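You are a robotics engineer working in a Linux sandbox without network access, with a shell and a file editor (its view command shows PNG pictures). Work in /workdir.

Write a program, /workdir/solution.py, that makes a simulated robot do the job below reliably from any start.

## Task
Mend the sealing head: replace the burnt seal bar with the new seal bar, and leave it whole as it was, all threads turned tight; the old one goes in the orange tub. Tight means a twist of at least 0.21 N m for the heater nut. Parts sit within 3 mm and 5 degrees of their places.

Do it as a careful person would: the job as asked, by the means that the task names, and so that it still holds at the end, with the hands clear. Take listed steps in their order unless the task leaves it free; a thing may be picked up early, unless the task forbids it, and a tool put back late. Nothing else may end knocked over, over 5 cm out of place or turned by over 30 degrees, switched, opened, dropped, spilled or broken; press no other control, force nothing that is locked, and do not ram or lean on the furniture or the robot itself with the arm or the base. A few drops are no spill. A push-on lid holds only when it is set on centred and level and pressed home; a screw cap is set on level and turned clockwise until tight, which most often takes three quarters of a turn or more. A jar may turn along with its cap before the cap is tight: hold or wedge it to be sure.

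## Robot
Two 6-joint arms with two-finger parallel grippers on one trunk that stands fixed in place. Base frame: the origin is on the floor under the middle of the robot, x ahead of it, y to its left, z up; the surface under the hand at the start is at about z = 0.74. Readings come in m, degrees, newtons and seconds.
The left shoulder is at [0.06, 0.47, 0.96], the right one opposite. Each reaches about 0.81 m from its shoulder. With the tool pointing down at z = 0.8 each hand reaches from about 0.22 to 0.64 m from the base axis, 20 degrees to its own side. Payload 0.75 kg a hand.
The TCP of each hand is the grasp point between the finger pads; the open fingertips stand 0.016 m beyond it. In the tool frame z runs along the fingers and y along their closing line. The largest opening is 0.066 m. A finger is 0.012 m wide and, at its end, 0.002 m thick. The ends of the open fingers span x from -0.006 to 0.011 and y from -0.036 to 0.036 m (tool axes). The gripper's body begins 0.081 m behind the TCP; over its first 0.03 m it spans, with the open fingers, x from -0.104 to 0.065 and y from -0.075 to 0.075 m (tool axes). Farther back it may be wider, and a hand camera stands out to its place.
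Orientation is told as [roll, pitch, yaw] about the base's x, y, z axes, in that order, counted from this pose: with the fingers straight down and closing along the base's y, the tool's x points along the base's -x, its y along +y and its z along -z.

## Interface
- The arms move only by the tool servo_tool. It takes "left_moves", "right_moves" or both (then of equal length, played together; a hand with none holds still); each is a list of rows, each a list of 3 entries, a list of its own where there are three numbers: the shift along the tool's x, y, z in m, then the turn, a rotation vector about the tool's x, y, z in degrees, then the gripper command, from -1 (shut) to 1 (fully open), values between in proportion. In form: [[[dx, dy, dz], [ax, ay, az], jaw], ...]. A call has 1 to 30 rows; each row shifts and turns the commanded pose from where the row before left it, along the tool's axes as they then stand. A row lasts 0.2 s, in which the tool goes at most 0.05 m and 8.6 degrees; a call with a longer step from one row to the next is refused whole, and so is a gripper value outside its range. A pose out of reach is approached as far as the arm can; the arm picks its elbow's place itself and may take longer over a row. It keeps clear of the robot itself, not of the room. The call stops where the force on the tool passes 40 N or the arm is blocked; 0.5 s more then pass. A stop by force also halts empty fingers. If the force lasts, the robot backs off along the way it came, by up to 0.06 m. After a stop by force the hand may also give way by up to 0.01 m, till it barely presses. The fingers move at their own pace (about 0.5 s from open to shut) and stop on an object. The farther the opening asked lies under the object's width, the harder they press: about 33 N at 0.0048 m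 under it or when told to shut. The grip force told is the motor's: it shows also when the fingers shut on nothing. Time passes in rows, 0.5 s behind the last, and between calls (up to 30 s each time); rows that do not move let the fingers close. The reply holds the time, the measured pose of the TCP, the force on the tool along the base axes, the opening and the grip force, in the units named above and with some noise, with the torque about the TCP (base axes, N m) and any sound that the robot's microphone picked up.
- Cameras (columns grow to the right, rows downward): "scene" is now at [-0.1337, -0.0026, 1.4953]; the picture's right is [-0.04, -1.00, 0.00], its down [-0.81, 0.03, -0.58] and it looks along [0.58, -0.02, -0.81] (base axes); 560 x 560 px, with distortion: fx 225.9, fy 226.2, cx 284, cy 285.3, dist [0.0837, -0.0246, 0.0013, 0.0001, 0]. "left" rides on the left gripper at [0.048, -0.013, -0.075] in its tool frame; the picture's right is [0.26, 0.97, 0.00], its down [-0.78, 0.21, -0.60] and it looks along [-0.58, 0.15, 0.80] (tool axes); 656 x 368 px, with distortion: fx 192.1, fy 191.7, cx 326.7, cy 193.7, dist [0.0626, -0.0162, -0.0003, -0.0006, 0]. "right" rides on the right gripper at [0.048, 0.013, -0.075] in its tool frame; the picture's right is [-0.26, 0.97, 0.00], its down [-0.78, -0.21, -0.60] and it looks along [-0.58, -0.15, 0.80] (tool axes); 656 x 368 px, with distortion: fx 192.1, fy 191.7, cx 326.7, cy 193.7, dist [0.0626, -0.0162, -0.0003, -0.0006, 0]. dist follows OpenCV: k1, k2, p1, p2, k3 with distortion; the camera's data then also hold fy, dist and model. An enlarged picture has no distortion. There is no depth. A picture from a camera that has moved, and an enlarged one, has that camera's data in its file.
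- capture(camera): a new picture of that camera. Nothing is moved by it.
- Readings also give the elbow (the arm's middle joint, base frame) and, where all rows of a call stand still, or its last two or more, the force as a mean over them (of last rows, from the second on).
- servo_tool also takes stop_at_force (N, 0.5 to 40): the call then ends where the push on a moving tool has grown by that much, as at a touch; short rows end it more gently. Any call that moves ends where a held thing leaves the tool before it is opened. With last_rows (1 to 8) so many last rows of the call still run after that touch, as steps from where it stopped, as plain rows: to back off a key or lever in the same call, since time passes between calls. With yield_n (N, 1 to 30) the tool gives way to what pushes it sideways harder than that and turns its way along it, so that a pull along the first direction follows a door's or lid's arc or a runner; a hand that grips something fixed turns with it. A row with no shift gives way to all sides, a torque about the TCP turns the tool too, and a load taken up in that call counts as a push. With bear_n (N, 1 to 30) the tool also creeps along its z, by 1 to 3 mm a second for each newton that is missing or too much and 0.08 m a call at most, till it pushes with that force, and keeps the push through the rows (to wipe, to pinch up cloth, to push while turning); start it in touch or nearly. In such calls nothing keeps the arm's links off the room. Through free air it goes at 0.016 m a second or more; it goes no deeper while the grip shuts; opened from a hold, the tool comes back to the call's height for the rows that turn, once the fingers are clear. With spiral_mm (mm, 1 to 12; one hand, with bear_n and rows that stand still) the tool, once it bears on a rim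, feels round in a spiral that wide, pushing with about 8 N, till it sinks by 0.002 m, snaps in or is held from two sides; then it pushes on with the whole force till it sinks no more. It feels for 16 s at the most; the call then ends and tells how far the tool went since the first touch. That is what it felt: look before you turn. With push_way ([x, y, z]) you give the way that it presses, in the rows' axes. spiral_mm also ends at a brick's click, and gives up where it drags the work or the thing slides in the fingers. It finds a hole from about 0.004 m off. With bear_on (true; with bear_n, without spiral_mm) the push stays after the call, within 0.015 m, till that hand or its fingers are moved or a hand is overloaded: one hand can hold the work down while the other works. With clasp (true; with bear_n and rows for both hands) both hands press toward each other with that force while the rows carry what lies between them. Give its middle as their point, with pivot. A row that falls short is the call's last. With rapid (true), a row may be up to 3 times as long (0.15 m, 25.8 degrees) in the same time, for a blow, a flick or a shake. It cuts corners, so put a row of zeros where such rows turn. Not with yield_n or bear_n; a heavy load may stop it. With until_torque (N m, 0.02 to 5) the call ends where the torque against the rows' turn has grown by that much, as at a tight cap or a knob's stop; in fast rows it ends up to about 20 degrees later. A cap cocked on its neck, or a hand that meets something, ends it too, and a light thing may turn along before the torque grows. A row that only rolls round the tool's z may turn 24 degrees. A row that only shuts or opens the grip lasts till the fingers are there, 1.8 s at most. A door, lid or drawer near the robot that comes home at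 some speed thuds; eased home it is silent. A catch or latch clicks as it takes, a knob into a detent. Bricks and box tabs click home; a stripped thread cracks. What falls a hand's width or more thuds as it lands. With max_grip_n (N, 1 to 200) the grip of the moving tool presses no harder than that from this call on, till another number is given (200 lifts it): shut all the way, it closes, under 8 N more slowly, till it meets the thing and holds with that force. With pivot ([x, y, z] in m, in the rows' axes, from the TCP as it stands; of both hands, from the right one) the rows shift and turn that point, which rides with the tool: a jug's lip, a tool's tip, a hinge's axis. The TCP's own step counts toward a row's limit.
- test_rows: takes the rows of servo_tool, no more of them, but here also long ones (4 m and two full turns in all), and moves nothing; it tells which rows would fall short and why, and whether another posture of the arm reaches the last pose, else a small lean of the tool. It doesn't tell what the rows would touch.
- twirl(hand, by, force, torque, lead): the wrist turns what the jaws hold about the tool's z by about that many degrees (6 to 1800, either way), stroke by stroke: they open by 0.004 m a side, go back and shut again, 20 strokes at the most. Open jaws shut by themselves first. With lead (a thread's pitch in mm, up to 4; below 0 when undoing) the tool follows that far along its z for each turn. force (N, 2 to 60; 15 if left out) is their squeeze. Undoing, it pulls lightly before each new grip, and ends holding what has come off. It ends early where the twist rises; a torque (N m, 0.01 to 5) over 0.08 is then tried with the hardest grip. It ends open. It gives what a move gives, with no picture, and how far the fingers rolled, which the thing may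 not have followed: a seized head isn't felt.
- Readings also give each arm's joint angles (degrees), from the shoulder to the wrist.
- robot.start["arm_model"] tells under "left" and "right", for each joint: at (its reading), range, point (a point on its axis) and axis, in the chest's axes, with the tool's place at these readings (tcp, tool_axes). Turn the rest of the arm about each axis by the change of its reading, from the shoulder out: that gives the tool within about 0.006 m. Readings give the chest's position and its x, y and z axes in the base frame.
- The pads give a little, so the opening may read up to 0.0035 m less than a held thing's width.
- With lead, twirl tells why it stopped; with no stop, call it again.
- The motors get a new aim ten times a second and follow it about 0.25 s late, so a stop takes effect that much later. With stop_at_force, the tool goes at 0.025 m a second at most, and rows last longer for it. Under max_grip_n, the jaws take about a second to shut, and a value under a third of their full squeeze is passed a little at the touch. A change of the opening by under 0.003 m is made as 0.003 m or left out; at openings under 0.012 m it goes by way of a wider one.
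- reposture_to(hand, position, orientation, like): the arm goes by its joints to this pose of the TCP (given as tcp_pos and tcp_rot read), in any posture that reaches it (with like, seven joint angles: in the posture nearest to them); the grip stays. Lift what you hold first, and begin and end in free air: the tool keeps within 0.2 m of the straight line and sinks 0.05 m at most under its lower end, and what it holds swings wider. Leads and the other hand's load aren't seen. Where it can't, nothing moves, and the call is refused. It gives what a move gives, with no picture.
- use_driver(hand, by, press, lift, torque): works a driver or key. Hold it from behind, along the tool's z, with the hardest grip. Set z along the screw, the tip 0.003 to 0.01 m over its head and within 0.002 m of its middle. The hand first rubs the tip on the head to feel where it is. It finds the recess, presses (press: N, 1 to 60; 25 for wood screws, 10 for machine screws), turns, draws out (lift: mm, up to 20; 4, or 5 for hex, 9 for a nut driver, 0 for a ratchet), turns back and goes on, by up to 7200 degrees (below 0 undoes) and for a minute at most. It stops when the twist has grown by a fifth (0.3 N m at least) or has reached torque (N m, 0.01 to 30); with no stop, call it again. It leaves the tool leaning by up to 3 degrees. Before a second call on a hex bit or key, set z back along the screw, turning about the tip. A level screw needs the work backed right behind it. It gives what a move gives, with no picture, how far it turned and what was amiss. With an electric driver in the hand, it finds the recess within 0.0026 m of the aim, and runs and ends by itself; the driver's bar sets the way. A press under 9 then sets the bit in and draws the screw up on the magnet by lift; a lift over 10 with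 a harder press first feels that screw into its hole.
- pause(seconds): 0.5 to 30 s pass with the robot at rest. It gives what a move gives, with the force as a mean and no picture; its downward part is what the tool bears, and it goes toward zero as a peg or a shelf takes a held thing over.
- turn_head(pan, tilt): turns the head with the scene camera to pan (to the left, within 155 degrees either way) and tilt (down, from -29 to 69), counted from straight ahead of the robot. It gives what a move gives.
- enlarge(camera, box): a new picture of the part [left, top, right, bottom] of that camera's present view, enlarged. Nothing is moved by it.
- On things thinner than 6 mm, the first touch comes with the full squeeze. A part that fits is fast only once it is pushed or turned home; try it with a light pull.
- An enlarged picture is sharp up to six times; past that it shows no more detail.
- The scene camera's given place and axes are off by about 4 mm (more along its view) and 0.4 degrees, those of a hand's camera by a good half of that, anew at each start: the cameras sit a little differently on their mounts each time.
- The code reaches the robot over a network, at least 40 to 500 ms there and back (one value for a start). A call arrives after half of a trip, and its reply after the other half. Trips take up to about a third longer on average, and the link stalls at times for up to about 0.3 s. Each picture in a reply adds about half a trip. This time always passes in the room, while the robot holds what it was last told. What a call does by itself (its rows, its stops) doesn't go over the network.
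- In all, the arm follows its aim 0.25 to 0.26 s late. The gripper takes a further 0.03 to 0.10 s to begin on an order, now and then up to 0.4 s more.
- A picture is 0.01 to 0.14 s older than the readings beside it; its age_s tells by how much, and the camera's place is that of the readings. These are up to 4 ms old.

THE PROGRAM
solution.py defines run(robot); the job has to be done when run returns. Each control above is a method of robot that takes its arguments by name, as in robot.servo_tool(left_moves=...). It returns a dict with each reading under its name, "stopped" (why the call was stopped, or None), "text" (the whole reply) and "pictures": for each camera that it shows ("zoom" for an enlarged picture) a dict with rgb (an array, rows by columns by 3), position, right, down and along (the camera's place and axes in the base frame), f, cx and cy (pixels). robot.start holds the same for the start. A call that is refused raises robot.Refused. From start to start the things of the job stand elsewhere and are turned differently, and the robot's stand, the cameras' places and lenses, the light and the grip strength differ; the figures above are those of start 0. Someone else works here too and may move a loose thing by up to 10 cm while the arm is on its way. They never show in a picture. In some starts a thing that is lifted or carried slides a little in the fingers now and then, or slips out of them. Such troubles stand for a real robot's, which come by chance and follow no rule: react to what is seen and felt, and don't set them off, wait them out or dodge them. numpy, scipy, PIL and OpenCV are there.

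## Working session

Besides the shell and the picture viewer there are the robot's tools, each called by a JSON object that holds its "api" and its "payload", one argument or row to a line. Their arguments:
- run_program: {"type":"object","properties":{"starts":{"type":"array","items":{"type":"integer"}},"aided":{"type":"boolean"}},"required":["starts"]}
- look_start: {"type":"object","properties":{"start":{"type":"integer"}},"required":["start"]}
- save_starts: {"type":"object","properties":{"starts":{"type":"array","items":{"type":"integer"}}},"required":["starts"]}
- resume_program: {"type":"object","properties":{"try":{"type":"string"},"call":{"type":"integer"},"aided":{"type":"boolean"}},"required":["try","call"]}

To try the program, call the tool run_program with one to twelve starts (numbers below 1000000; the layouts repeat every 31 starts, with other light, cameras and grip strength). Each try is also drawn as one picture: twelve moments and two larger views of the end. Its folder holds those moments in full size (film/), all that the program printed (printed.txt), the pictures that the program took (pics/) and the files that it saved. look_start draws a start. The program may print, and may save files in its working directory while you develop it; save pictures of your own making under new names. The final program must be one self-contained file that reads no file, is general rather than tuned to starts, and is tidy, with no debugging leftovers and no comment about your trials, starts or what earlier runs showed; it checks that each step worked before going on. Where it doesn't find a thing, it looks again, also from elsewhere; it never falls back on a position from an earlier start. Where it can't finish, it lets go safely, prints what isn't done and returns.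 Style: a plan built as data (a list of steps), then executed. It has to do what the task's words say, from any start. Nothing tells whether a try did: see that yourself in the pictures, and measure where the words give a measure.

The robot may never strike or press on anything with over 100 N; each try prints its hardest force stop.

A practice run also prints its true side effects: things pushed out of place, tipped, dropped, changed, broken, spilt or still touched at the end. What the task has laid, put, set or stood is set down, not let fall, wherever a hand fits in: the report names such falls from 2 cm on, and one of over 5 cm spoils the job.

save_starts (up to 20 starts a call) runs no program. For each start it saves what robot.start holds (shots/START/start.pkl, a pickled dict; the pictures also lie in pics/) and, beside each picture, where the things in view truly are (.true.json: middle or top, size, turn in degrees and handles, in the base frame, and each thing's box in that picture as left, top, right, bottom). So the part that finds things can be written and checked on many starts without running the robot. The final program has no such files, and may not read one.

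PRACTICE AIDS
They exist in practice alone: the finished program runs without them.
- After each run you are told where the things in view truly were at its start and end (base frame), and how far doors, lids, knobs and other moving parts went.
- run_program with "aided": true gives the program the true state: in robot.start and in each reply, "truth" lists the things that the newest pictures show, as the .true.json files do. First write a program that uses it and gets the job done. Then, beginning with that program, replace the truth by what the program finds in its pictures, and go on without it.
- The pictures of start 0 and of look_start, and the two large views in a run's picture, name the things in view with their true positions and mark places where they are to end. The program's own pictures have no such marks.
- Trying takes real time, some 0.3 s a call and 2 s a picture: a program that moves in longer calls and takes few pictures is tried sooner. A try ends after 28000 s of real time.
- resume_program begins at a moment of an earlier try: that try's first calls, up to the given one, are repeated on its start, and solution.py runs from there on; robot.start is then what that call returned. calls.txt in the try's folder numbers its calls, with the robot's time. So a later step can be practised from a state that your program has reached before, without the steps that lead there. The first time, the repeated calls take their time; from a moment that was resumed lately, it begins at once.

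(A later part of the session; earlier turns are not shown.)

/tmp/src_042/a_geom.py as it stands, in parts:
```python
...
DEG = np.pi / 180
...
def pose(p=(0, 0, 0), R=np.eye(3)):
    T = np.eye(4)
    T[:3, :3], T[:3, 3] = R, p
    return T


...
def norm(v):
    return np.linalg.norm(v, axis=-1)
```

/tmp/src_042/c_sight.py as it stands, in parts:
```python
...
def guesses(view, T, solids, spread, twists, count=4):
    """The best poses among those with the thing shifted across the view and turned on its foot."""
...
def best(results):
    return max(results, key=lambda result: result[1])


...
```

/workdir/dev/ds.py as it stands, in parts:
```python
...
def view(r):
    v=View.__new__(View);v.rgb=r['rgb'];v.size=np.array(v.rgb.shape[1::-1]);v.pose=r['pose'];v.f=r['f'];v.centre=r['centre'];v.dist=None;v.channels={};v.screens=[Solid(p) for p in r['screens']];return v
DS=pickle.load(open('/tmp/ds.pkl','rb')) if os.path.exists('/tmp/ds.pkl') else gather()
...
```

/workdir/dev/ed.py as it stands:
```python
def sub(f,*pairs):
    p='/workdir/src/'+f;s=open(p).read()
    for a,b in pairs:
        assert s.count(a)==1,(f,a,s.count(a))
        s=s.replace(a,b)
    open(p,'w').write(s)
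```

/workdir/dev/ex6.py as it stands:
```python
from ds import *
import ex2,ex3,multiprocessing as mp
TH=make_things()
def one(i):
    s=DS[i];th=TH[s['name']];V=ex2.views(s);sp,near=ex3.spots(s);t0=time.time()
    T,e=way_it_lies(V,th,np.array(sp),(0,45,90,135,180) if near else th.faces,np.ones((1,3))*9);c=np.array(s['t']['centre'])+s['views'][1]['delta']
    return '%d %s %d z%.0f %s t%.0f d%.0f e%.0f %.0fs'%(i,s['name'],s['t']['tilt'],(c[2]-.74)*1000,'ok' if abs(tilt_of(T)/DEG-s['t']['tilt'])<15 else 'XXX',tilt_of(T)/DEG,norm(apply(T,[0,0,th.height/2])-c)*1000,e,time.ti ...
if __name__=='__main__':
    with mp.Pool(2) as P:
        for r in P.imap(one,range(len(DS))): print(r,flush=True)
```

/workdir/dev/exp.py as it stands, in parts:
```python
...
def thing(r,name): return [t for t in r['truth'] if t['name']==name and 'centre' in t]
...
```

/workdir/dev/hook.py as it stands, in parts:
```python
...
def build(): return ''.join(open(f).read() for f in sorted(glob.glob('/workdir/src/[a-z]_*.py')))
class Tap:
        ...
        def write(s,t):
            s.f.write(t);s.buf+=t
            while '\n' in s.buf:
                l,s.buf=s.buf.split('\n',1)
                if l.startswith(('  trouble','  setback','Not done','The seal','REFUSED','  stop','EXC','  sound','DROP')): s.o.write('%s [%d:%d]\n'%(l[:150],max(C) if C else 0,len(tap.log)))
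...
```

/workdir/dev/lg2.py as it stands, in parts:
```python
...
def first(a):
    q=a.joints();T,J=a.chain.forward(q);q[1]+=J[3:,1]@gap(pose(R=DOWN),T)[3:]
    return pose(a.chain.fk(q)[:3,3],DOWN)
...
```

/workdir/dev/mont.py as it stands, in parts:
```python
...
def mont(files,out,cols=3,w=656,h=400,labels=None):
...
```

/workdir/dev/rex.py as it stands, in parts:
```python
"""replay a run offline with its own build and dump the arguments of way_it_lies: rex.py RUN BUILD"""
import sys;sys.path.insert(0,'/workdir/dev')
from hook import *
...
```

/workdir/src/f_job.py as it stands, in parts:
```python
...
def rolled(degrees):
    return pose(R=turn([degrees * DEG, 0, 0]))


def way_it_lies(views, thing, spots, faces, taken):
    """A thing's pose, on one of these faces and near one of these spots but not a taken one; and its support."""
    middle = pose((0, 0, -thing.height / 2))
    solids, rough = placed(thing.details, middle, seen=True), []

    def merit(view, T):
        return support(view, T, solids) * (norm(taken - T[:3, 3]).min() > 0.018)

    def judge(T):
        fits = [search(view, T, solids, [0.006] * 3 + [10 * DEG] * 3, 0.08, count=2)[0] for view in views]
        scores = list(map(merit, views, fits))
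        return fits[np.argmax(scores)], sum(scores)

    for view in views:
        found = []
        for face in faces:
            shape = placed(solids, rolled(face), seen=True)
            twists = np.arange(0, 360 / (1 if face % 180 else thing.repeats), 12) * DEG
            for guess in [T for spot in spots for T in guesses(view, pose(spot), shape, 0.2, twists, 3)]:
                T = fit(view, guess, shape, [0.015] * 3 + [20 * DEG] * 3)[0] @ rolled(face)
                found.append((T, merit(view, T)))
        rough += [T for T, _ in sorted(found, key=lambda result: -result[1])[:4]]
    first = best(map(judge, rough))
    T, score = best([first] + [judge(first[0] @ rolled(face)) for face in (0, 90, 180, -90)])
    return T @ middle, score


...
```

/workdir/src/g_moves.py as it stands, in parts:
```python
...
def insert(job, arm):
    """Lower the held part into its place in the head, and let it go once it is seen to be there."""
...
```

View /tmp/m.png

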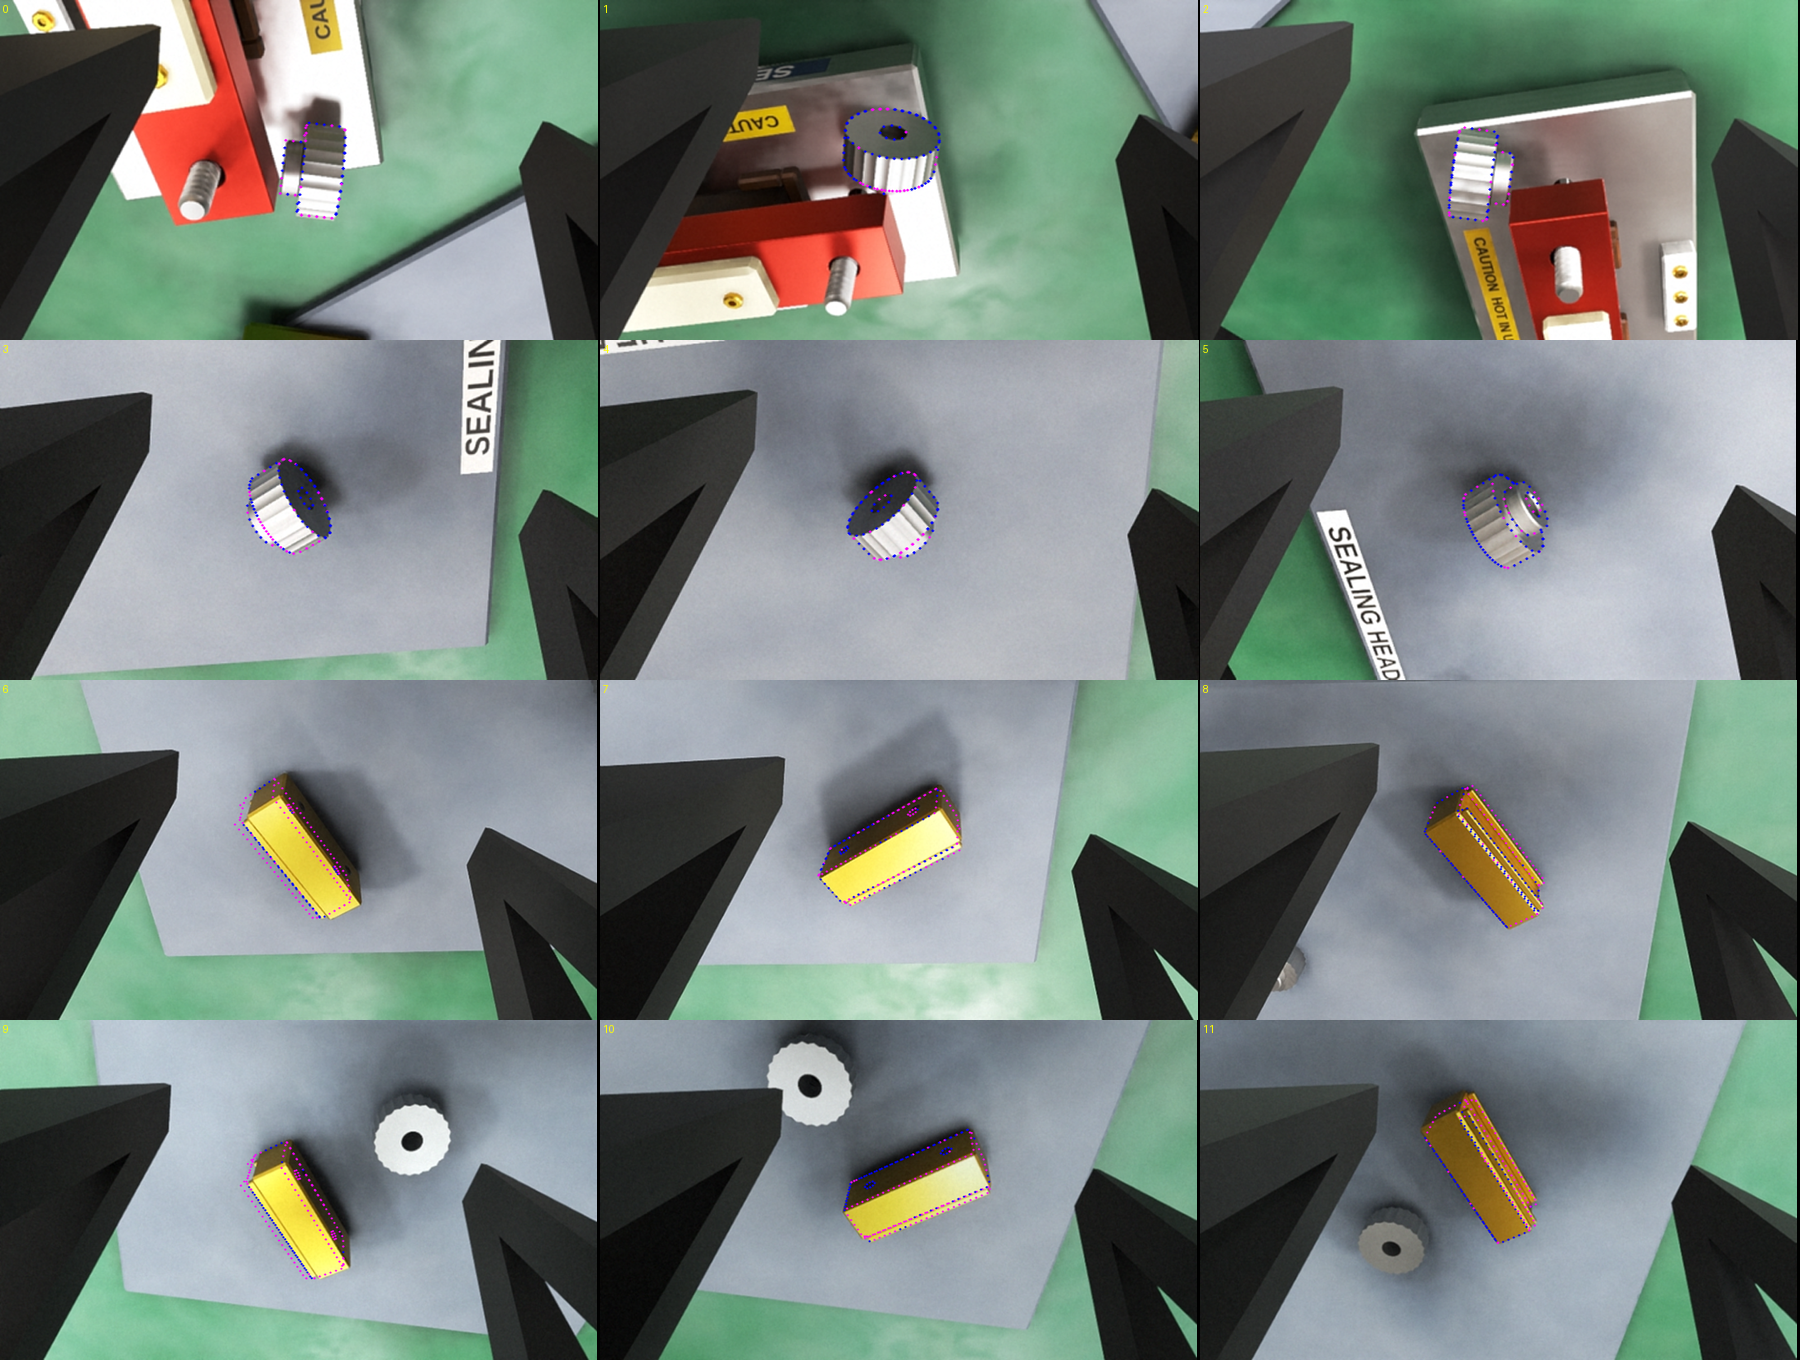

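```bash
cd /workdir; cat > /tmp/e6.py <<'EOF'
import sys,re;sys.path.insert(0,'/workdir/dev')
from ed import sub
sub('f_job.py',
('''            twists = np.arange(0, 360 / (1 if face % 180 else thing.repeats), 12) * DEG
            for guess in [T for spot in spots for T in guesses(view, pose(spot), shape, 0.2, twists, 3)]:
                T = fit(view, guess, shape, [0.015] * 3 + [20 * DEG] * 3)[0] @ rolled(face)
                found.append((T, merit(view, T)))
''','''            for spot, twist in product(spots, np.arange(0, 360 / (1 if face % 180 else thing.repeats), 30)):
                for guess in guesses(view, pose(spot), shape, 0.2, (twist + np.array([-10, 0, 10])) * DEG, 2):
                    T = fit(view, guess, shape, [0.01] * 3 + [20 * DEG] * 3)[0] @ rolled(face)
                    found.append((T, merit(view, T)))
'''),
('''    first = best(map(judge, rough))
    T, score = best([first] + [judge(first[0] @ rolled(face)) for face in (0, 90, 180, -90)])
''','''    T, score = best(map(judge, rough))
    for _ in range(2):
        T, score = best([(T, score)] + [judge(T @ rolled(face)) for face in (0, 90, 180, -90)])
'''))
sub('a_geom.py',('''field
''','''field
from itertools import product
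'''))
EOF
python3 /tmp/e6.py; cd dev; sed -i 's/range(len(DS))):/([int(a) for a in sys.argv[1:]] or [i for i in range(len(DS)) if i not in (5,14,25)])):/' ex6.py; timeout 570 python3 ex6.py 1 7 42 81 63 59 62 61 34 67 0 12 85 68 97 37 | paste - - 
```

```text
1 left nut 90 z37 ok t90 d4 e97 26s	7 left nut 90 z23 ok t90 d2 e108 10s
42 new bar 90 z20 ok t90 d4 e190 12s	81 new bar 90 z20 ok t85 d41 e59 12s
63 new bar 90 z12 ok t90 d7 e129 52s	59 burnt bar 99 z37 ok t87 d6 e54 47s
62 new bar 90 z34 ok t90 d4 e122 48s	61 new bar 180 z38 ok t179 d5 e89 49s
34 heater block 97 z37 ok t91 d10 e4 67s	67 new bar 90 z20 ok t92 d3 e86 13s
0 left nut 90 z23 ok t91 d5 e105 10s	12 left nut 90 z15 ok t84 d5 e88 29s
85 left nut 90 z23 ok t90 d3 e97 10s	68 new bar 180 z18 ok t172 d1 e105 13s
97 new bar 180 z10 ok t176 d6 e111 14s	37 burnt bar 136 z38 ok t137 d5 e101 47s
```

```bash
cd /workdir; python3 - <<'EOF'
import sys,re;sys.path.insert(0,'/workdir/dev')
from ed import sub
sub('f_job.py',('[0.01] * 3 + [20 * DEG] * 3','[0.015] * 3 + [20 * DEG] * 3'),
("(norm(taken - T[:3, 3]).min() > 0.018)","(T[2, 3] > TABLE and norm(taken - T[:3, 3]).min() > 0.018)"))
EOF
cd dev; timeout 570 python3 ex6.py 34 1 7 42 81 63 59 62 61 67 0 12 85 68 97 37 | paste - - ; python3 - <<'EOF'
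from ds import *
mont([view(DS[i]['views'][k]).rgb for i in (34,59) for k in (1,2,3)],'/tmp/m.png',3,600,340)
EOF
```

```text
34 heater block 97 z37 ok t91 d10 e8 71s	1 left nut 90 z37 ok t90 d4 e100 27s
7 left nut 90 z23 ok t90 d4 e106 10s	42 new bar 90 z20 ok t89 d4 e196 14s
81 new bar 90 z20 ok t88 d40 e56 13s	63 new bar 90 z12 ok t90 d5 e137 74s
59 burnt bar 99 z37 ok t98 d5 e72 66s	62 new bar 90 z34 ok t90 d4 e117 69s
61 new bar 180 z38 ok t178 d5 e86 68s	67 new bar 90 z20 ok t92 d3 e88 19s
0 left nut 90 z23 ok t91 d5 e110 13s	12 left nut 90 z15 ok t87 d5 e93 42s
85 left nut 90 z23 ok t90 d3 e98 13s	68 new bar 180 z18 ok t172 d1 e108 17s
97 new bar 180 z10 ok t176 d6 e115 18s	37 burnt bar 136 z38 ok t137 d5 e102 67s
```

View /tmp/m.png

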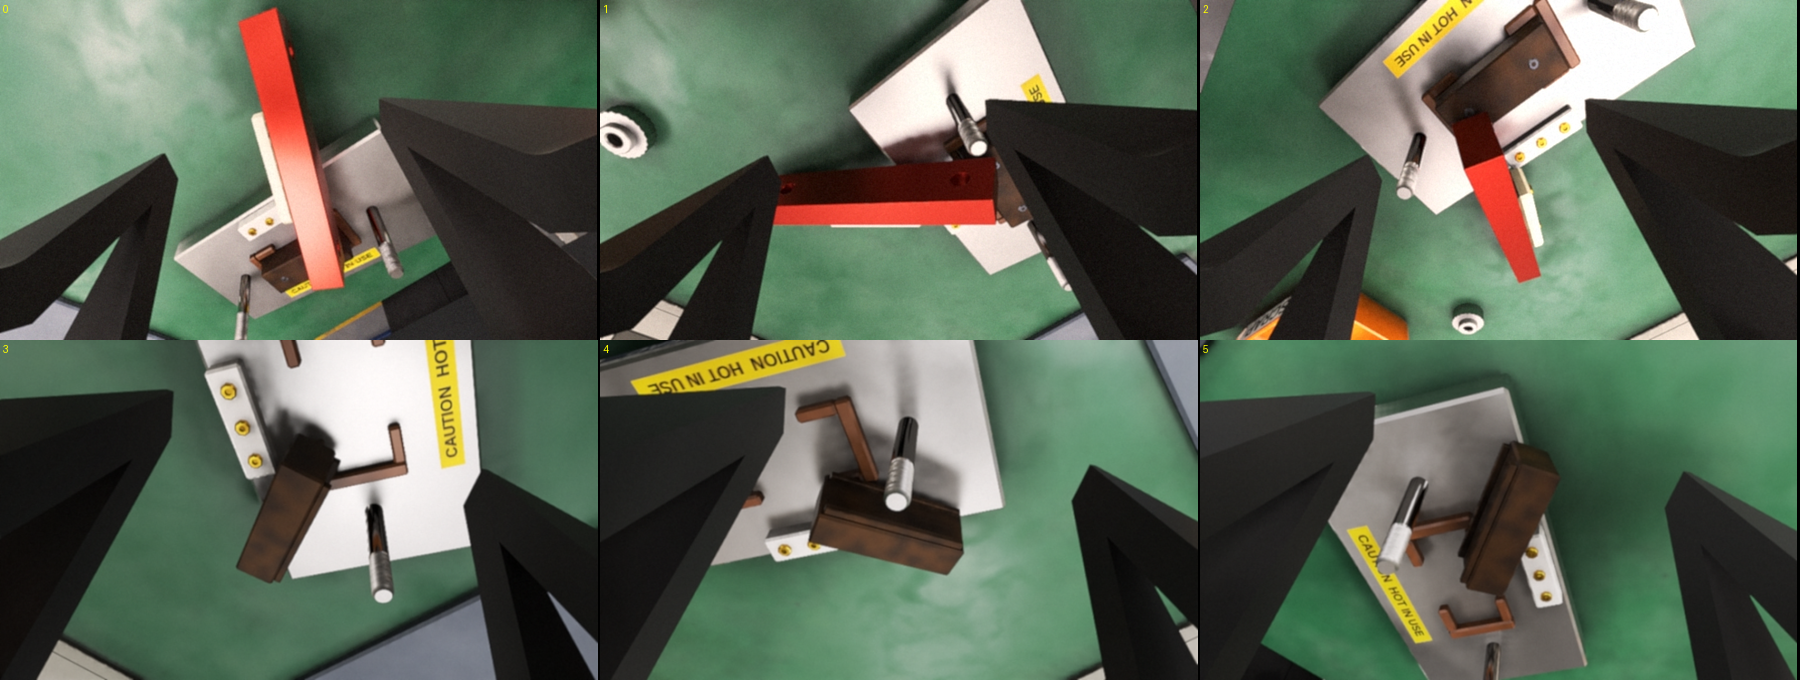

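```bash
cd /workdir && ls && ls src dev && wc -l src/*.py && cat dev/hook.py
```

```text
dev
pics
runs
shots
solution.py
src
start0
dev:
G.pkl
Ms.pkl
Ms2.pkl
Ms3.pkl
__pycache__
a.png
b.png
ba.py
builds
c.png
cal.py
ch1.py
ch2.py
ctl.py
drift.py
drift2.py
dry.py
ds.py
ed.py
ex1.py
ex2.py
ex3.py
ex4.py
ex5.py
ex6.py
ex7.py
exp.py
exv.py
fm.py
hook.py
ins.py
jl.py
job.py
jr.py
kin.py
lagreg.py
lay.py
lg.py
lg2.py
loose.py
lr2.py
mk.py
mkx.py
model.py
mont.py
pl.py
rex.py
rise.py
rise2.py
rise3.py
rp.py
sc1.py
sc2.py
sc3.py
sc4.py
sc5.py
sc6.py
seat.py
slips.py
st.py
st1.pkl
sv.py
sv2.py
sv3.py
sv4.py
t1.py
t10.py
t11.py
t12.py
t13.py
t14.py
t15.py
t16.py
t17.py
t18.py
t2.py
t3.py
t4.py
t5.py
t6.py
t7.py
t8.py
t9.py
tb.py
test_bar.py
tt.py
un1.py
un2.py
vis.py
vw.py
x_col.py
x_ledge.py
x_rep.py
x_spi.py
x_wig.py
yaw.py
z12.png
z14.png
z7.png

src:
a_geom.py
b_arm.py
c_sight.py
d_shapes.py
e_survey.py
f_job.py
g_moves.py
h_plan.py
  101 src/a_geom.py
  270 src/b_arm.py
  214 src/c_sight.py
  196 src/d_shapes.py
  104 src/e_survey.py
  254 src/f_job.py
  368 src/g_moves.py
  265 src/h_plan.py
 1772 total
"""dev harness: builds the solution from src/, logs calls, replays, draws fits"""
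import time,glob,os,sys,pickle,json,numpy as np,cv2
np.set_printoptions(precision=2,suppress=True,linewidth=200)
def build(): return ''.join(open(f).read() for f in sorted(glob.glob('/workdir/src/[a-z]_*.py')))
class Tap:
    def __init__(s,robot,run=None,n=0):
        s.robot=robot;s.Refused=getattr(robot,'Refused',Exception);s.log=[];s.old=[];s.truth={};s.t0=time.time();s.cap=2600;s.views={}
        if run:
            d=sorted(glob.glob(f'/workdir/runs/{run}*'))[0];s.start,L=pickle.load(open(d+'/log.pkl','rb'));s.old=L[:n]
            s.out=sys.stdout
            if robot is not None: sys.stdout=open(os.devnull,'w')
        else: s.start=robot.start
        s.note(s.start)
    def note(s,r):
        seen={}
        for t in r.get('truth',[]):
            if 'centre' in t: seen.setdefault(t['name'],[]).append(t)
        s.truth.update(seen)
    def live(s): return len(s.log)>=len(s.old)
    def __getattr__(s,name):
        def f(**kw):
            i=len(s.log)
            if i>s.cap or time.time()-s.t0>7000: raise SystemExit('harness limit')
            if i<len(s.old):
                e=s.old[i]
                if i==len(s.old)-1 or e[0]!=name: sys.stdout=s.out
                assert e[0]==name,(i,e[0],name);r=e[2]
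                if isinstance(r,str): s.log.append(e);raise s.Refused(r)
            else:
                try: r=getattr(s.robot,name)(**kw)
                except s.Refused as x: s.log.append((name,kw,str(x)));print('REFUSED',name,x);raise
                if r.get('stopped'): print('  felt' if 'spiral_mm' in kw else '  stop',i+1,r['stopped'])
                odd=[k+':'+str(v) for k,v in r.items() if not k.startswith(('left','right','chest','head','stopped','text','time_s','truth','pictures')) and 'times' not in k and 'stops' not in k]
                if odd: print('  felt' if 'spiral_mm' in kw else '  sound',i+1,odd)
            s.log.append((name,kw,r));s.note(r);return r
        return f
    def save(s): pickle.dump((s.start,s.log),open('log.pkl','wb'));pickle.dump(s.views,open('views.pkl','wb'))
def draw(g,view,T,solids,k=1.5):
    im=cv2.resize(view.rgb,None,fx=k,fy=k,interpolation=cv2.INTER_CUBIC)
    for s,P,uv,n,w in g['outline'](view,g['inv'](view.pose)@T,solids,6.):
        d,st=g['edges'](view.channel(s.channel),uv,n,3)
        for u,a,b in zip(uv,d,st):
            cv2.circle(im,(int((u[0]+.5)*k*16-8),int((u[1]+.5)*k*16-8)),18,(0,0,255) if b>.07 and abs(a)<1.5 else (255,0,255),-1,cv2.LINE_AA,4)
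    return im
def watch(g,tap,pics=True):
    old=g['search']
    def search(view,T,solids,*a,**k):
        R,sc=old(view,T,solids,*a,**k);d=g['inv'](T)@R
        print('  fit',len(tap.log),'%.2f'%sc,d[:3,3]*1000,np.degrees(g['rotvec'](d)))
        if pics and tap.live(): cv2.imwrite('v%03d.jpg'%len(tap.log),draw(g,view,R,solids)[...,::-1])
        return R,sc
    g['search']=search
def show(tap,arm,tag='',T=None,g=None):
    r=arm.job.reading;h=arm.side
    e='' if T is None else 'err %s'%(g['gap'](arm.pose(),T)*np.r_[[1000]*3,[57.3]*3])
    print(tag,len(tap.log),'p',arm.pose()[:3,3]*1000,e,'q6',r[h+'_joint angles'][6],'F',r[h+'_contact_force'],'Tz',r[h+'_wrist_torque'][2],'w',r[h+'_grip_width'],r[h+'_grasp_force'])
def tr(tap,*names):
    print('   true',[(n[:10],t['centre'],t['yaw'],t['tilt']) for n in names for t in tap.truth.get(n,[])])

NAMES={'head':'head carrier','tub':'orange tub','heater block':'heater block','burnt bar':'burnt seal bar','new bar':'new seal bar','left nut':'heater nut','right nut':'heater nut'}
def instrument(g,tap,pics=True):
    """verbose dev prints around the solution's own functions"""
    Job,Arm=g['Job'],g['Arm'];inv=g['inv'];K=np.r_[[1000]*3,[57.3]*3];st={}
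    old=g['search']
    def search(view,T,solids,*a,**k):
        R,sc=old(view,T,solids,*a,**k)
        if sc>=st.get('sc',-1) or st.get('view') is not view: st.update(view=view,R=R,sc=sc,solids=solids,T=T)
        return R,sc
    g['search']=search
    def wrap(cls,name,after):
        f=getattr(cls,name)
        def w(self,*a,**k):
            try: return f(self,*a,**k)
            finally: after(self,*a,**k)
        setattr(cls,name,w)
    def fitline(tag):
        d=inv(st['T'])@st['R'];print('  %d %s %.2f'%(len(tap.log),tag,st['sc']),(d[:3,3]*1000).round(1),np.degrees(g['rotvec'](d)).round(1))
        tap.views[len(tap.log)]=dict(tag=tag,cam=st['view'].pose,size=st['view'].size,T=st['T'],R=st['R'],sc=st['sc'],solids=[(s.points,s.channel,s.weight,s.planes is not None) for s in st['solids']],screens=[s.points for s in st['view'].screens])
        if pics and tap.live(): cv2.imwrite('v%03d.jpg'%len(tap.log),draw(g,st['view'],st['R'],st['solids'],1.2)[...,::-1])
    wrap(Job,'look_at',lambda j,a,t,s:fitline('see '+t.name))
    wrap(Job,'look_at_head',lambda j,a,s,d=None:fitline('see head'))
    wrap(Job,'look_at_seat',lambda j,a,t:(fitline('seat '+t.name+' rise %.1f'%(t.rise*1000)),t.thread and print('      in hand',((inv(a.pose())@st['R'])[:3,3]*1000).round(1))))
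    def ld(j,a): fitline('load');print('      held',(a.held[:3,3]*1000).round(1),'tilt %.1f'%(g['tilt_of'](g['pose'](R=g['DOWN'])@a.held)*57.3))
    wrap(Job,'look_at_load',ld)
    ex=Job.examine
    def examine(j,t,place):
        t0=time.time();T,sc=ex(j,t,place)
        print('  %d examine'%len(tap.log),t.name,(place*1000).round(),'support %.0f'%sc,'at',(g['apply'](T,[0,0,t.height/2])*1000).round(),'roll %.0f yaw %.0f'%(g['roll_of'](T)*57.3,g['yaw_of'](T)*57.3),'%.0fs'%(time.time()-t0),'|| true',[([round(1000*c) for c in x['centre']],x['yaw'],x['tilt']) for x in tap.truth.get(NAMES[t.name],[])]);return T,sc
    wl=g['way_it_lies']
    EX=[]
    def way_it_lies(views,thing,spots,faces,taken):
        T,sc=wl(views,thing,spots,faces,taken)
        EX.append(dict(views=[dict(rgb=v.rgb,pose=v.pose,f=v.f,centre=v.centre,screens=[s.points for s in v.screens]) for v in views],name=thing.name,spots=spots,faces=faces,taken=taken,r=(T,sc),truth=dict(tap.truth),call=len(tap.log)));pickle.dump(EX,open('ex.pkl','wb'))
        if pics: cv2.imwrite('x%03d.jpg'%len(tap.log),np.hstack([cv2.resize(draw(g,v,T,thing.details,1.2),(500,400)) for v in views])[...,::-1])
        return T,sc
    g['way_it_lies']=way_it_lies
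    Job.examine=examine
    wrap(Arm,'feel_in',lambda a:print('  %d feel_in'%len(tap.log),(a.pose()[:3,3]*1000).round(1),'F',a.get('contact_force').round()))
    wrap(Job,'locate',lambda j,t:print('  %d locate'%len(tap.log),t.name,st.get('found'),None if t.pose is None else (t.pose[:3,3]*1000).round()))
    fd=g['Survey'].find
    def find(s,*a): r=fd(s,*a);st['found']=[(round(float(x[1]),2),(x[0][:2,3]*1000).round().astype(int).tolist()) for x in sorted(r,key=lambda x:-x[1])[:3]];return r
    g['Survey'].find=find
    def mv(tag):
        def f(a,*r,**k):
            T=[x for x in r if isinstance(x,np.ndarray)][-1]
            print('  %d %s %s'%(len(tap.log),a.side[0],tag+('!' if k.get('free') is False else '')),(a.pose()[:3,3]*1000).round(),'e',(g['gap'](a.pose(),T)*K).round(1),'F',a.get('contact_force').round(),'w',a.width())
        return f
    tw=g['twist']
    def twist(job,arm,nut,torque):
        n=len(tap.log)
        try: a=tw(job,arm,nut,torque);print('      twist angle %.0f'%(a*57.3));return a
        finally: print('      felt',' '.join('%d'%round(100*r[arm.side+'_wrist_torque'][2]) for nm,kw,r in tap.log[n:] if nm=='servo_tool' and len(kw[arm.side+'_moves'])==1 and kw[arm.side+'_moves'][0][2]==-1 and kw[arm.side+'_moves'][0][1][2]>0),'| grip',arm.get('grasp_force'),[r['sound'] for nm,kw,r in tap.log[n:] if not isinstance(r,str) and r.get('sound')])
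    g['twist']=twist
    wrap(Arm,'wiggle',lambda a,*r,**k:print('  %d wiggle'%len(tap.log),(a.pose()[:3,3]*1000).round(1),'F',a.get('contact_force').round()));wrap(Arm,'anchor',lambda a:print('  %d anchor'%len(tap.log),a.side,a.anchored));wrap(Arm,'move',mv('mv'));wrap(Arm,'settle',mv('st'))
    wrap(Arm,'roll',lambda a,to,op,*r,**k:op==0 and print('  %d %s roll'%(len(tap.log),a.side[0]),(a.pose()[:3,3]*1000).round(1),'q6 %.0f'%(a.joints()[5]*57.3),'F',a.get('contact_force').round(),'Tz',a.get('wrist_torque')[2],'w',a.width(),a.job.reading.get('sound','')))
ARM=['command','anchored','opening','offsets','lags','mount','mount_shift','sighted','held','gauge'];THING=['rise','fitted','pose','to_go','lean','before']
def snapshot(job):
    import copy
    return copy.deepcopy(dict(arms={k:({n:getattr(a,n) for n in ARM},a.load and a.load.name) for k,a in job.arms.items()},
        things={k:{n:v for n,v in vars(t).items() if n in THING or n in('tight','spot')} for k,t in job.things.items()},
        job={n:v for n,v in vars(job).items() if n not in('robot','arms','lens','things','head','tub','chart','charted')}))
def restore(job,S):
    for k,(d,load) in S['arms'].items(): vars(job.arms[k]).update(d);job.arms[k].load=load and job.things[load]
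    for k,d in S['things'].items(): vars(job.things[k]).update(d)
    vars(job).update(S['job'])
    for t in job.things.values():
        if t.lean is None: t.lean=np.eye(4)
def main(g,robot,run=None,step=0,last=99,pics=True):
    tap=Tap(robot);C={};plan=list(g['PLAN'])
    if run:
        d=sorted(glob.glob(f'/workdir/runs/{run}*'))[0];C={k:v for k,v in pickle.load(open(d+'/ck.pkl','rb')).items() if k<=step}
        tap.start,L=pickle.load(open(d+'/log.pkl','rb'));tap.log=[(a,b,c if isinstance(c,str) else {k:v for k,v in c.items() if k!='pictures'}) for a,b,c in L[:C[step][0]]]
        init=g['Job'].__init__
        def i2(s,r): init(s,r);restore(s,C[step][1])
        g['Job'].__init__=i2
        plan[step]=(plan[step][0],lambda job,*a,f=plan[step][1]:(job.chart or not any(x.load for x in job.arms.values()) and job.survey(),f(job,*a)),*plan[step][2:])
    begun=[]
    def tagged(k,action):
        first=[1]
        def f(job,*a):
            if k<step and not begun: return
            begun.append(1)
            if k>last: raise SystemExit
            if first: first.pop();C[k]=(len(tap.log),snapshot(job));print(' [step %d call %d t %s]'%(k,len(tap.log),job.reading['time_s']))
            try: action(job,*a)
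            except (ValueError,IndexError,cv2.error):
                import traceback;print('EXC',traceback.format_exc()[-140:].replace('\n',' '));print(traceback.format_exc());raise
            if k==last: C[k+1]=(len(tap.log),snapshot(job));print(' [step %d call %d]'%(k+1,len(tap.log)))
        return f
    g['PLAN'][:]=[(w,tagged(k,a),*n) for k,(w,a,*n) in enumerate(plan)]
    instrument(g,tap,pics)
    import io,traceback
    class Tee:
        def __init__(s): s.f=open('trace.txt','w');s.o=sys.stdout;s.buf=''
        def write(s,t):
            s.f.write(t);s.buf+=t
            while '\n' in s.buf:
                l,s.buf=s.buf.split('\n',1)
                if l.startswith(('  trouble','  setback','Not done','The seal','REFUSED','  stop','EXC','  sound','DROP')): s.o.write('%s [%d:%d]\n'%(l[:150],max(C) if C else 0,len(tap.log)))
        def flush(s): s.f.flush()
    sys.stdout=tee=Tee()
    try: g['run0'](tap)
    except SystemExit as x: print('  stop harness',x) if x.args else 0
    except Exception: print('EXC',traceback.format_exc()[-140:].replace('\n',' '));print(traceback.format_exc())
    finally: sys.stdout=tee.o;tee.f.close();tap.save();pickle.dump(C,open('ck.pkl','wb'));print('calls',len(tap.log),'real %.0f'%(time.time()-tap.t0))
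```

```bash
cd /workdir && python3 -c "import sys;sys.path.insert(0,'dev');from hook import build;open('solution.py','w').write(build())" && python3 -m py_compile solution.py && cat src/a_geom.py src/b_arm.py
```

```text
"""Mend the sealing head: swap the burnt seal bar for the new one and put the head together again.

The head is drawn to a place that both arms reach, taken apart, rebuilt and pushed back. Things are
found by colour from above, then measured by fitting their outlines in enlarged hand-camera
pictures; the same fits correct the arms' readings. The job is the list PLAN at the end.
Units are metres and radians unless a name or a comment says otherwise.
"""
from contextlib import suppress
from dataclasses import dataclass, field
from itertools import product

import cv2
import numpy as np
from scipy.ndimage import maximum_filter1d, zoom
from scipy.optimize import least_squares
from scipy.spatial import ConvexHull
from scipy.spatial.transform import Rotation

TABLE = 0.74
DEG = np.pi / 180
DOWN = np.diag([-1.0, 1.0, -1.0])


class Trouble(Exception):
    """A step did not work; it may be tried again, though this has used up so many of its tries."""

    def __init__(self, words, tries=0):
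        super().__init__(words)
        self.tries = tries


class Setback(Exception):
    """The head has been put together wrongly, and has to come apart again."""


# ---------------------------------------------------------------- poses

def turn(vector):
    return Rotation.from_rotvec(vector).as_matrix()


def rotvec(R):
    return Rotation.from_matrix(R[:3, :3]).as_rotvec()


def pose(p=(0, 0, 0), R=np.eye(3)):
    T = np.eye(4)
    T[:3, :3], T[:3, 3] = R, p
    return T


def level(x, y, z, yaw=0.0):
    return pose((x, y, z), turn([0, 0, yaw]))


def inv(T):
    return pose(-T[:3, :3].T @ T[:3, 3], T[:3, :3].T)


def apply(T, points):
    return np.asarray(points, float) @ T[:3, :3].T + T[:3, 3]


def raised(T, dz):
    return pose((0, 0, dz)) @ T


def backed(T, distance):
    """A tool's pose drawn back along its fingers."""
    return T @ pose((0, 0, -distance))


def at_height(T, z):
    return raised(T, z - T[2, 3])


def yaw_of(T):
    return np.arctan2(T[1, 0], T[0, 0])


def roll_of(T):
    return np.arctan2(T[2, 1], T[2, 2])


def tilt_of(T):
    return np.arccos(np.clip(T[2, 2], -1, 1))


def wrap(angle):
    return (angle + np.pi) % (2 * np.pi) - np.pi


def gap(A, B):
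    """The shift and the turn, in base axes, that take B to A."""
    return np.r_[A[:3, 3] - B[:3, 3], rotvec(A[:3, :3] @ B[:3, :3].T)]


def norm(v):
    return np.linalg.norm(v, axis=-1)


# ---------------------------------------------------------------- arms

STILL = ((0, 0, 0), (0, 0, 0))
FINEST = 0.0004          # the size of a pixel on a thing; finer pictures only add knurls and grain


class Chain:
    """Kinematics of one arm, from the model that the robot gives."""
    JOINTS = [0, 1, 3, 4, 5, 6]

    def __init__(self, model, chest):
        axes = np.array(model["axis"])[self.JOINTS]
        mirror = -np.sign(axes[0, 2])
        self.signs = np.array([mirror, 1, 1, mirror, 1, mirror])
        self.axes = axes * (self.signs / norm(axes))[:, None]
        self.zero = self.angles(model["at"])
        self.points = np.array(model["point"])[self.JOINTS] + chest
        self.tool = pose(np.array(model["tcp"]) + chest, turn(rotvec(np.array(model["tool_axes"]).T)))
        self.shoulder = self.points[1]

    def angles(self, readings):
        """Joint angles, counted the same way round on both arms."""
        return np.array(readings)[self.JOINTS] * self.signs * DEG

    def forward(self, q):
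        """The tool's pose and the Jacobian."""
        T, lines = np.eye(4), []
        for point, axis, R in zip(self.points, self.axes, turn(self.axes * (q - self.zero)[:, None])):
            lines.append((apply(T, point), T[:3, :3] @ axis))
            T = T @ pose(point - R @ point, R)
        T = T @ self.tool
        points, axes = np.array(lines).transpose(1, 0, 2)
        return T, np.c_[np.cross(axes, T[:3, 3] - points), axes].T

    def fk(self, q):
        return self.forward(q)[0]

    def ik(self, T, q):
        q = np.array(q, float)
        for _ in range(40):
            F, J = self.forward(q)
            error = gap(T, F)
            if np.abs(error).max() < 1e-6:
                break
            step = np.linalg.solve(J.T @ J + 1e-6 * np.eye(6), J.T @ error)
            q += step * min(1, 0.5 / np.abs(step).max())
        return q

    def posture(self, T):
        """Elbow-up joint angles for a pose that points roughly down."""
        dx, dy = T[:2, 3] - self.shoulder[:2]
        bearing = -np.arctan2(dy, dx)
        q = np.array([bearing, 0.3, 1.3, 0, 1.4, 0])
        q[5] = wrap(yaw_of(T) - yaw_of(self.fk(q)))
        q = self.ik(T, q)
        q[5] = wrap(q[5])
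        return q

    def span(self, T):
        """How far the wrist is from the shoulder at this pose."""
        return norm(T[:3, 3] - 0.2 * T[:3, 2] - self.shoulder)

    def within_reach(self, T):
        """The pose itself, or leaning outward just so far that the arm need not be stretched straight."""
        axis = np.cross(T[:3, 3] - self.shoulder, [0, 0, 1])
        for lean in np.arange(0, 20, 0.5) * DEG:
            leaning = pose(T[:3, 3], turn(lean * axis / norm(axis)) @ T[:3, :3])
            if self.span(leaning) < 0.596:
                return leaning
        raise Trouble("the place is out of reach")

    def course(self, q0, T, pace):
        """Joint angles, row by row, that take the tool from q0 along a straight line to T."""
        start, T = self.fk(q0), self.within_reach(T)
        q1 = self.posture(T)
        if abs(wrap(q1[5] - q0[5])) < 0.1:
            q1[5] = q0[5] + wrap(q1[5] - q0[5])
        n = int(max(norm(gap(T, start)[:3]) / pace, norm(gap(T, start)[3:]) / (8 * DEG),
                    abs(q1[5] - q0[5] - q1[0] + q0[0]) / (8 * DEG))) + 2
        return np.array([self.ik(pose(p, self.fk(q)[:3, :3]), q)
                         for p, q in zip(np.linspace(start[:3, 3], T[:3, 3], n), np.linspace(q0, q1, n))])


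class Arm:
    """One arm. Its poses are true ones: the readings corrected by joint offsets found by sight.

    Friction leaves each joint behind its command by a lag that depends on the way it last moved.
    The lags are learnt from every move and added to the next commands.
    """
    LAG_PER_REACH = np.array([[0, -1.8, 0, 0, 0, 0], [0, -4.5, 0, 0, 0, 0]]) * DEG
    STIFFNESS = np.array([200, 200, 200, 100, 100, 100])       # N m per radian

    def __init__(self, job, side):
        self.job, self.side = job, side
        start = job.reading
        self.chain = Chain(start["arm_model"][side], np.array(start["chest position"]))
        self.command, self.anchored = self.read(), False
        self.opening = 0.066
        self.offsets = np.zeros(6)
        self.lags = np.array([[0.15, -0.2, 0, 0.2, 0.3, 0.2], [-0.15, -2.8, -0.9, -0.2, -0.25, -0.25]]) * DEG
        self.lens = View(start["pictures"][side])
        self.mount = inv(self.read()) @ self.lens.pose
        self.mount_shift = np.eye(4)
        self.sighted = False
        self.load, self.held, self.gauge = None, None, 0.0

    def get(self, name):
        return np.array(self.job.reading[f"{self.side}_{name}"])

    def read(self):
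        return pose(self.get("tcp_pos"), Rotation.from_euler("xyz", self.get("tcp_rot") * DEG).as_matrix() @ DOWN)

    def joints(self):
        return self.chain.ik(self.read(), self.chain.angles(self.get("joint angles")))

    def pose(self):
        return self.chain.fk(self.joints() + self.offsets)

    def width(self):
        return float(self.get("grip_width"))

    def carried(self):
        """The pose of the part in the hand."""
        return self.pose() @ self.held

    def distance(self, T):
        return norm(T[:2, 3] - self.chain.shoulder[:2])

    def lag_table(self, q):
        return self.lags + self.LAG_PER_REACH * (self.distance(self.chain.fk(q)) - 0.55)

    def lag(self):
        q = self.joints()
        return self.chain.ik(self.command, q) - q

    def neutral(self):
        """The command in the middle of the friction band, at which the arm neither pushes nor creeps."""
        q = self.joints()
        return self.chain.fk(q + self.lag_table(q).mean(0))

    def anchor(self):
        """At the start and after a stop the command is only roughly known; naming a pose makes it exact."""
        T = self.neutral()
        angles = Rotation.from_matrix(T[:3, :3] @ DOWN).as_euler("xyz", degrees=True)
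        with suppress(self.job.robot.Refused):
            reply = self.job.call("reposture_to", hand=self.side, position=T[:3, 3].tolist(),
                                  orientation=angles.tolist(), like=self.get("joint angles").tolist())
            self.command, self.anchored = T, not reply["stopped"]

    def deflection(self, q, force):
        """How far the commands have to lead the joints for the tool to push with this force."""
        return self.chain.forward(q)[1][:3].T @ force / self.STIFFNESS

    def play(self, rows, **options):
        """Play rows of (shift, turn); tell whether they ran to their end."""
        jaw = float(np.clip(self.opening / 0.033 - 1, -1, 1))
        for i in range(0, len(rows), 30):
            moves = [[list(map(float, shift)), [float(a / DEG) for a in by], jaw] for shift, by in rows[i:i + 30]]
            if self.job.call("servo_tool", **{self.side + "_moves": moves}, **options)["stopped"]:
                self.command, self.anchored = self.read(), False
                return False
        for shift, by in rows:
            self.command = self.command @ pose(shift, turn(by))
        return True

    def follow(self, poses, **options):
        """Command these poses, in the frame of the readings, one after the other."""
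        rows, A = [], self.command
        for B in poses:
            step = inv(A) @ B
            shift, by = step[:3, 3], rotvec(step)
            n = int(max(norm(shift) / 0.048, norm(by) / (8.4 * DEG))) + 1
            rows += [(turn(by * i / n).T @ shift / n, by / n) for i in range(n)]
            A = B
        return self.play(rows, **options)

    def move(self, *targets, pace=0.03, free=True, force=(0, 0, 0)):
        """Go to true poses along straight lines, `pace` metres a row; only a free move must get there."""
        if not self.anchored and self.pose()[2, 3] > TABLE + 0.11:
            self.anchor()
        chain, q, way, poses = self.chain, self.joints(), np.zeros(6), []
        lag = self.lag_table(q).mean(0) if np.any(force) else self.lag()
        for T in targets:
            q0, course = q, chain.course(q + self.offsets, T, pace) - self.offsets
            for k, step in enumerate(np.diff(course, axis=0)):
                moving = np.abs(step) > 0.1 * DEG / (len(course) - 1)
                way = np.where(moving, np.sign(step), way)
                before, lag = lag, np.where(moving, np.where(step > 0, *self.lag_table(q + step)), lag)
                if k == 0 and np.abs(lag - before).max() > 0.5 * DEG:
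                    poses.append(chain.fk(q + before + 0.85 * (lag - before) + self.deflection(q, force)))
                q = q + step
                poses.append(chain.fk(q + lag + self.deflection(q, force)))
        done = self.follow(poses)
        if free:
            if not done or norm(gap(self.pose(), T)[:3]) > 0.03:
                raise Trouble(f"the {self.side} arm was stopped on its way")
            self.learn(q0, way)

    def learn(self, q0, way):
        q, lag = self.joints(), self.lag()
        table = self.lag_table(q)
        for j in np.flatnonzero((q - q0) * way * self.anchored > 0.2 * DEG):
            k = int(way[j] < 0)
            surprise = np.clip(lag[j] - table[k, j], -1.5 * DEG, 1.5 * DEG)
            self.lags[[k, 1 - k], j] += np.array([0.45, 0.25]) * surprise

    def settle(self, T, across=0.0006, along=0.002, tries=6):
        """Creep up to a true pose; the stiffly running waist and shoulder rest where they can."""
        chain = self.chain
        weights = 1 / np.array([3e-4, 3e-4, 6e-4, 0.5 * DEG, 0.5 * DEG, 0.3 * DEG])
        for _ in range(tries):
            q = self.joints()
            F, J = chain.forward(q + self.offsets)
            error = gap(T, F)
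            if norm(error[:2]) < across and abs(error[2]) < along and abs(error[5]) < 0.4 * DEG \
                    and norm(error[3:5]) < DEG:
                return True
            if abs(error[2]) < along / 2:
                error[2] = 0
            free = np.abs(np.linalg.solve(J, error)) > np.array([0.12, 0.45, 0, 0, 0, 0]) * DEG
            step = np.zeros(6)
            step[free] = np.linalg.lstsq(weights[:, None] * J[:, free], weights * error, rcond=None)[0]
            way = np.sign(step) * (np.abs(step) > 0.06 * DEG)
            lag, (forth, back) = self.lag(), 0.8 * self.lag_table(q)
            lag = np.where(way > 0, np.maximum(lag, forth), np.where(way < 0, np.minimum(lag, back), lag))
            if not self.follow([chain.fk(q + step * np.abs(way) + lag)]):
                break
            self.learn(q, way)
        return False

    def relax(self):
        self.follow([self.neutral()])

    def wiggle(self, down=5, aside=12):
        """Press down while a sideways push goes round twice and fades; both in newtons."""
        q, share = self.joints(), np.linspace(0, 1, 17)
        lag = self.lag_table(q).mean(0)
        lag[1] = self.lag_table(q)[0, 1]
        pushes = aside * np.minimum(1, 2 - 2 * share) * np.exp(4j * np.pi * share)
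        forces = [(push.real, push.imag, -down) for push in pushes] + [(0, 0, 0)]
        self.follow([self.chain.fk(q + lag + self.deflection(q, force)) for force in forces])

    def feel_in(self):
        """Bear lightly on a rim and feel round in a spiral till the held part sinks."""
        self.play([STILL] * 2, bear_n=4, spiral_mm=5)
        self.command, self.anchored = self.read(), False

    def grip(self, opening):
        self.opening = opening
        self.play([STILL])

    def roll(self, to, opening, sink=0.0, pace=24 * DEG, **options):
        """Set the fingers, then turn the wrist alone; its angle grows anticlockwise as seen from above."""
        angle = to - self.joints()[5] - self.lag()[5]
        n = int(abs(angle) / pace + 0.01) + 1
        rows = [STILL] * (opening != self.opening) + [((0, 0, sink / n), (0, 0, -angle / n))] * n
        self.opening = opening
        return self.play(rows, **options)

    def view(self, points, margin):
        """An enlarged picture of where these points should be, placed by the true pose; the fingers hide some."""
        tool = self.pose()
        self.lens.pose = tool @ self.mount_shift @ self.mount
        view = self.job.enlarge(self.side, self.lens, points, margin)
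        view.pose = tool @ self.mount_shift @ inv(self.read()) @ view.pose
        view.shrink(min(1, apply(inv(view.pose), points)[:, 2].mean() / view.f[0] / FINEST))
        view.screens = placed(map(Solid, fingers(self.width())), inv(view.pose) @ tool)
        return view
```

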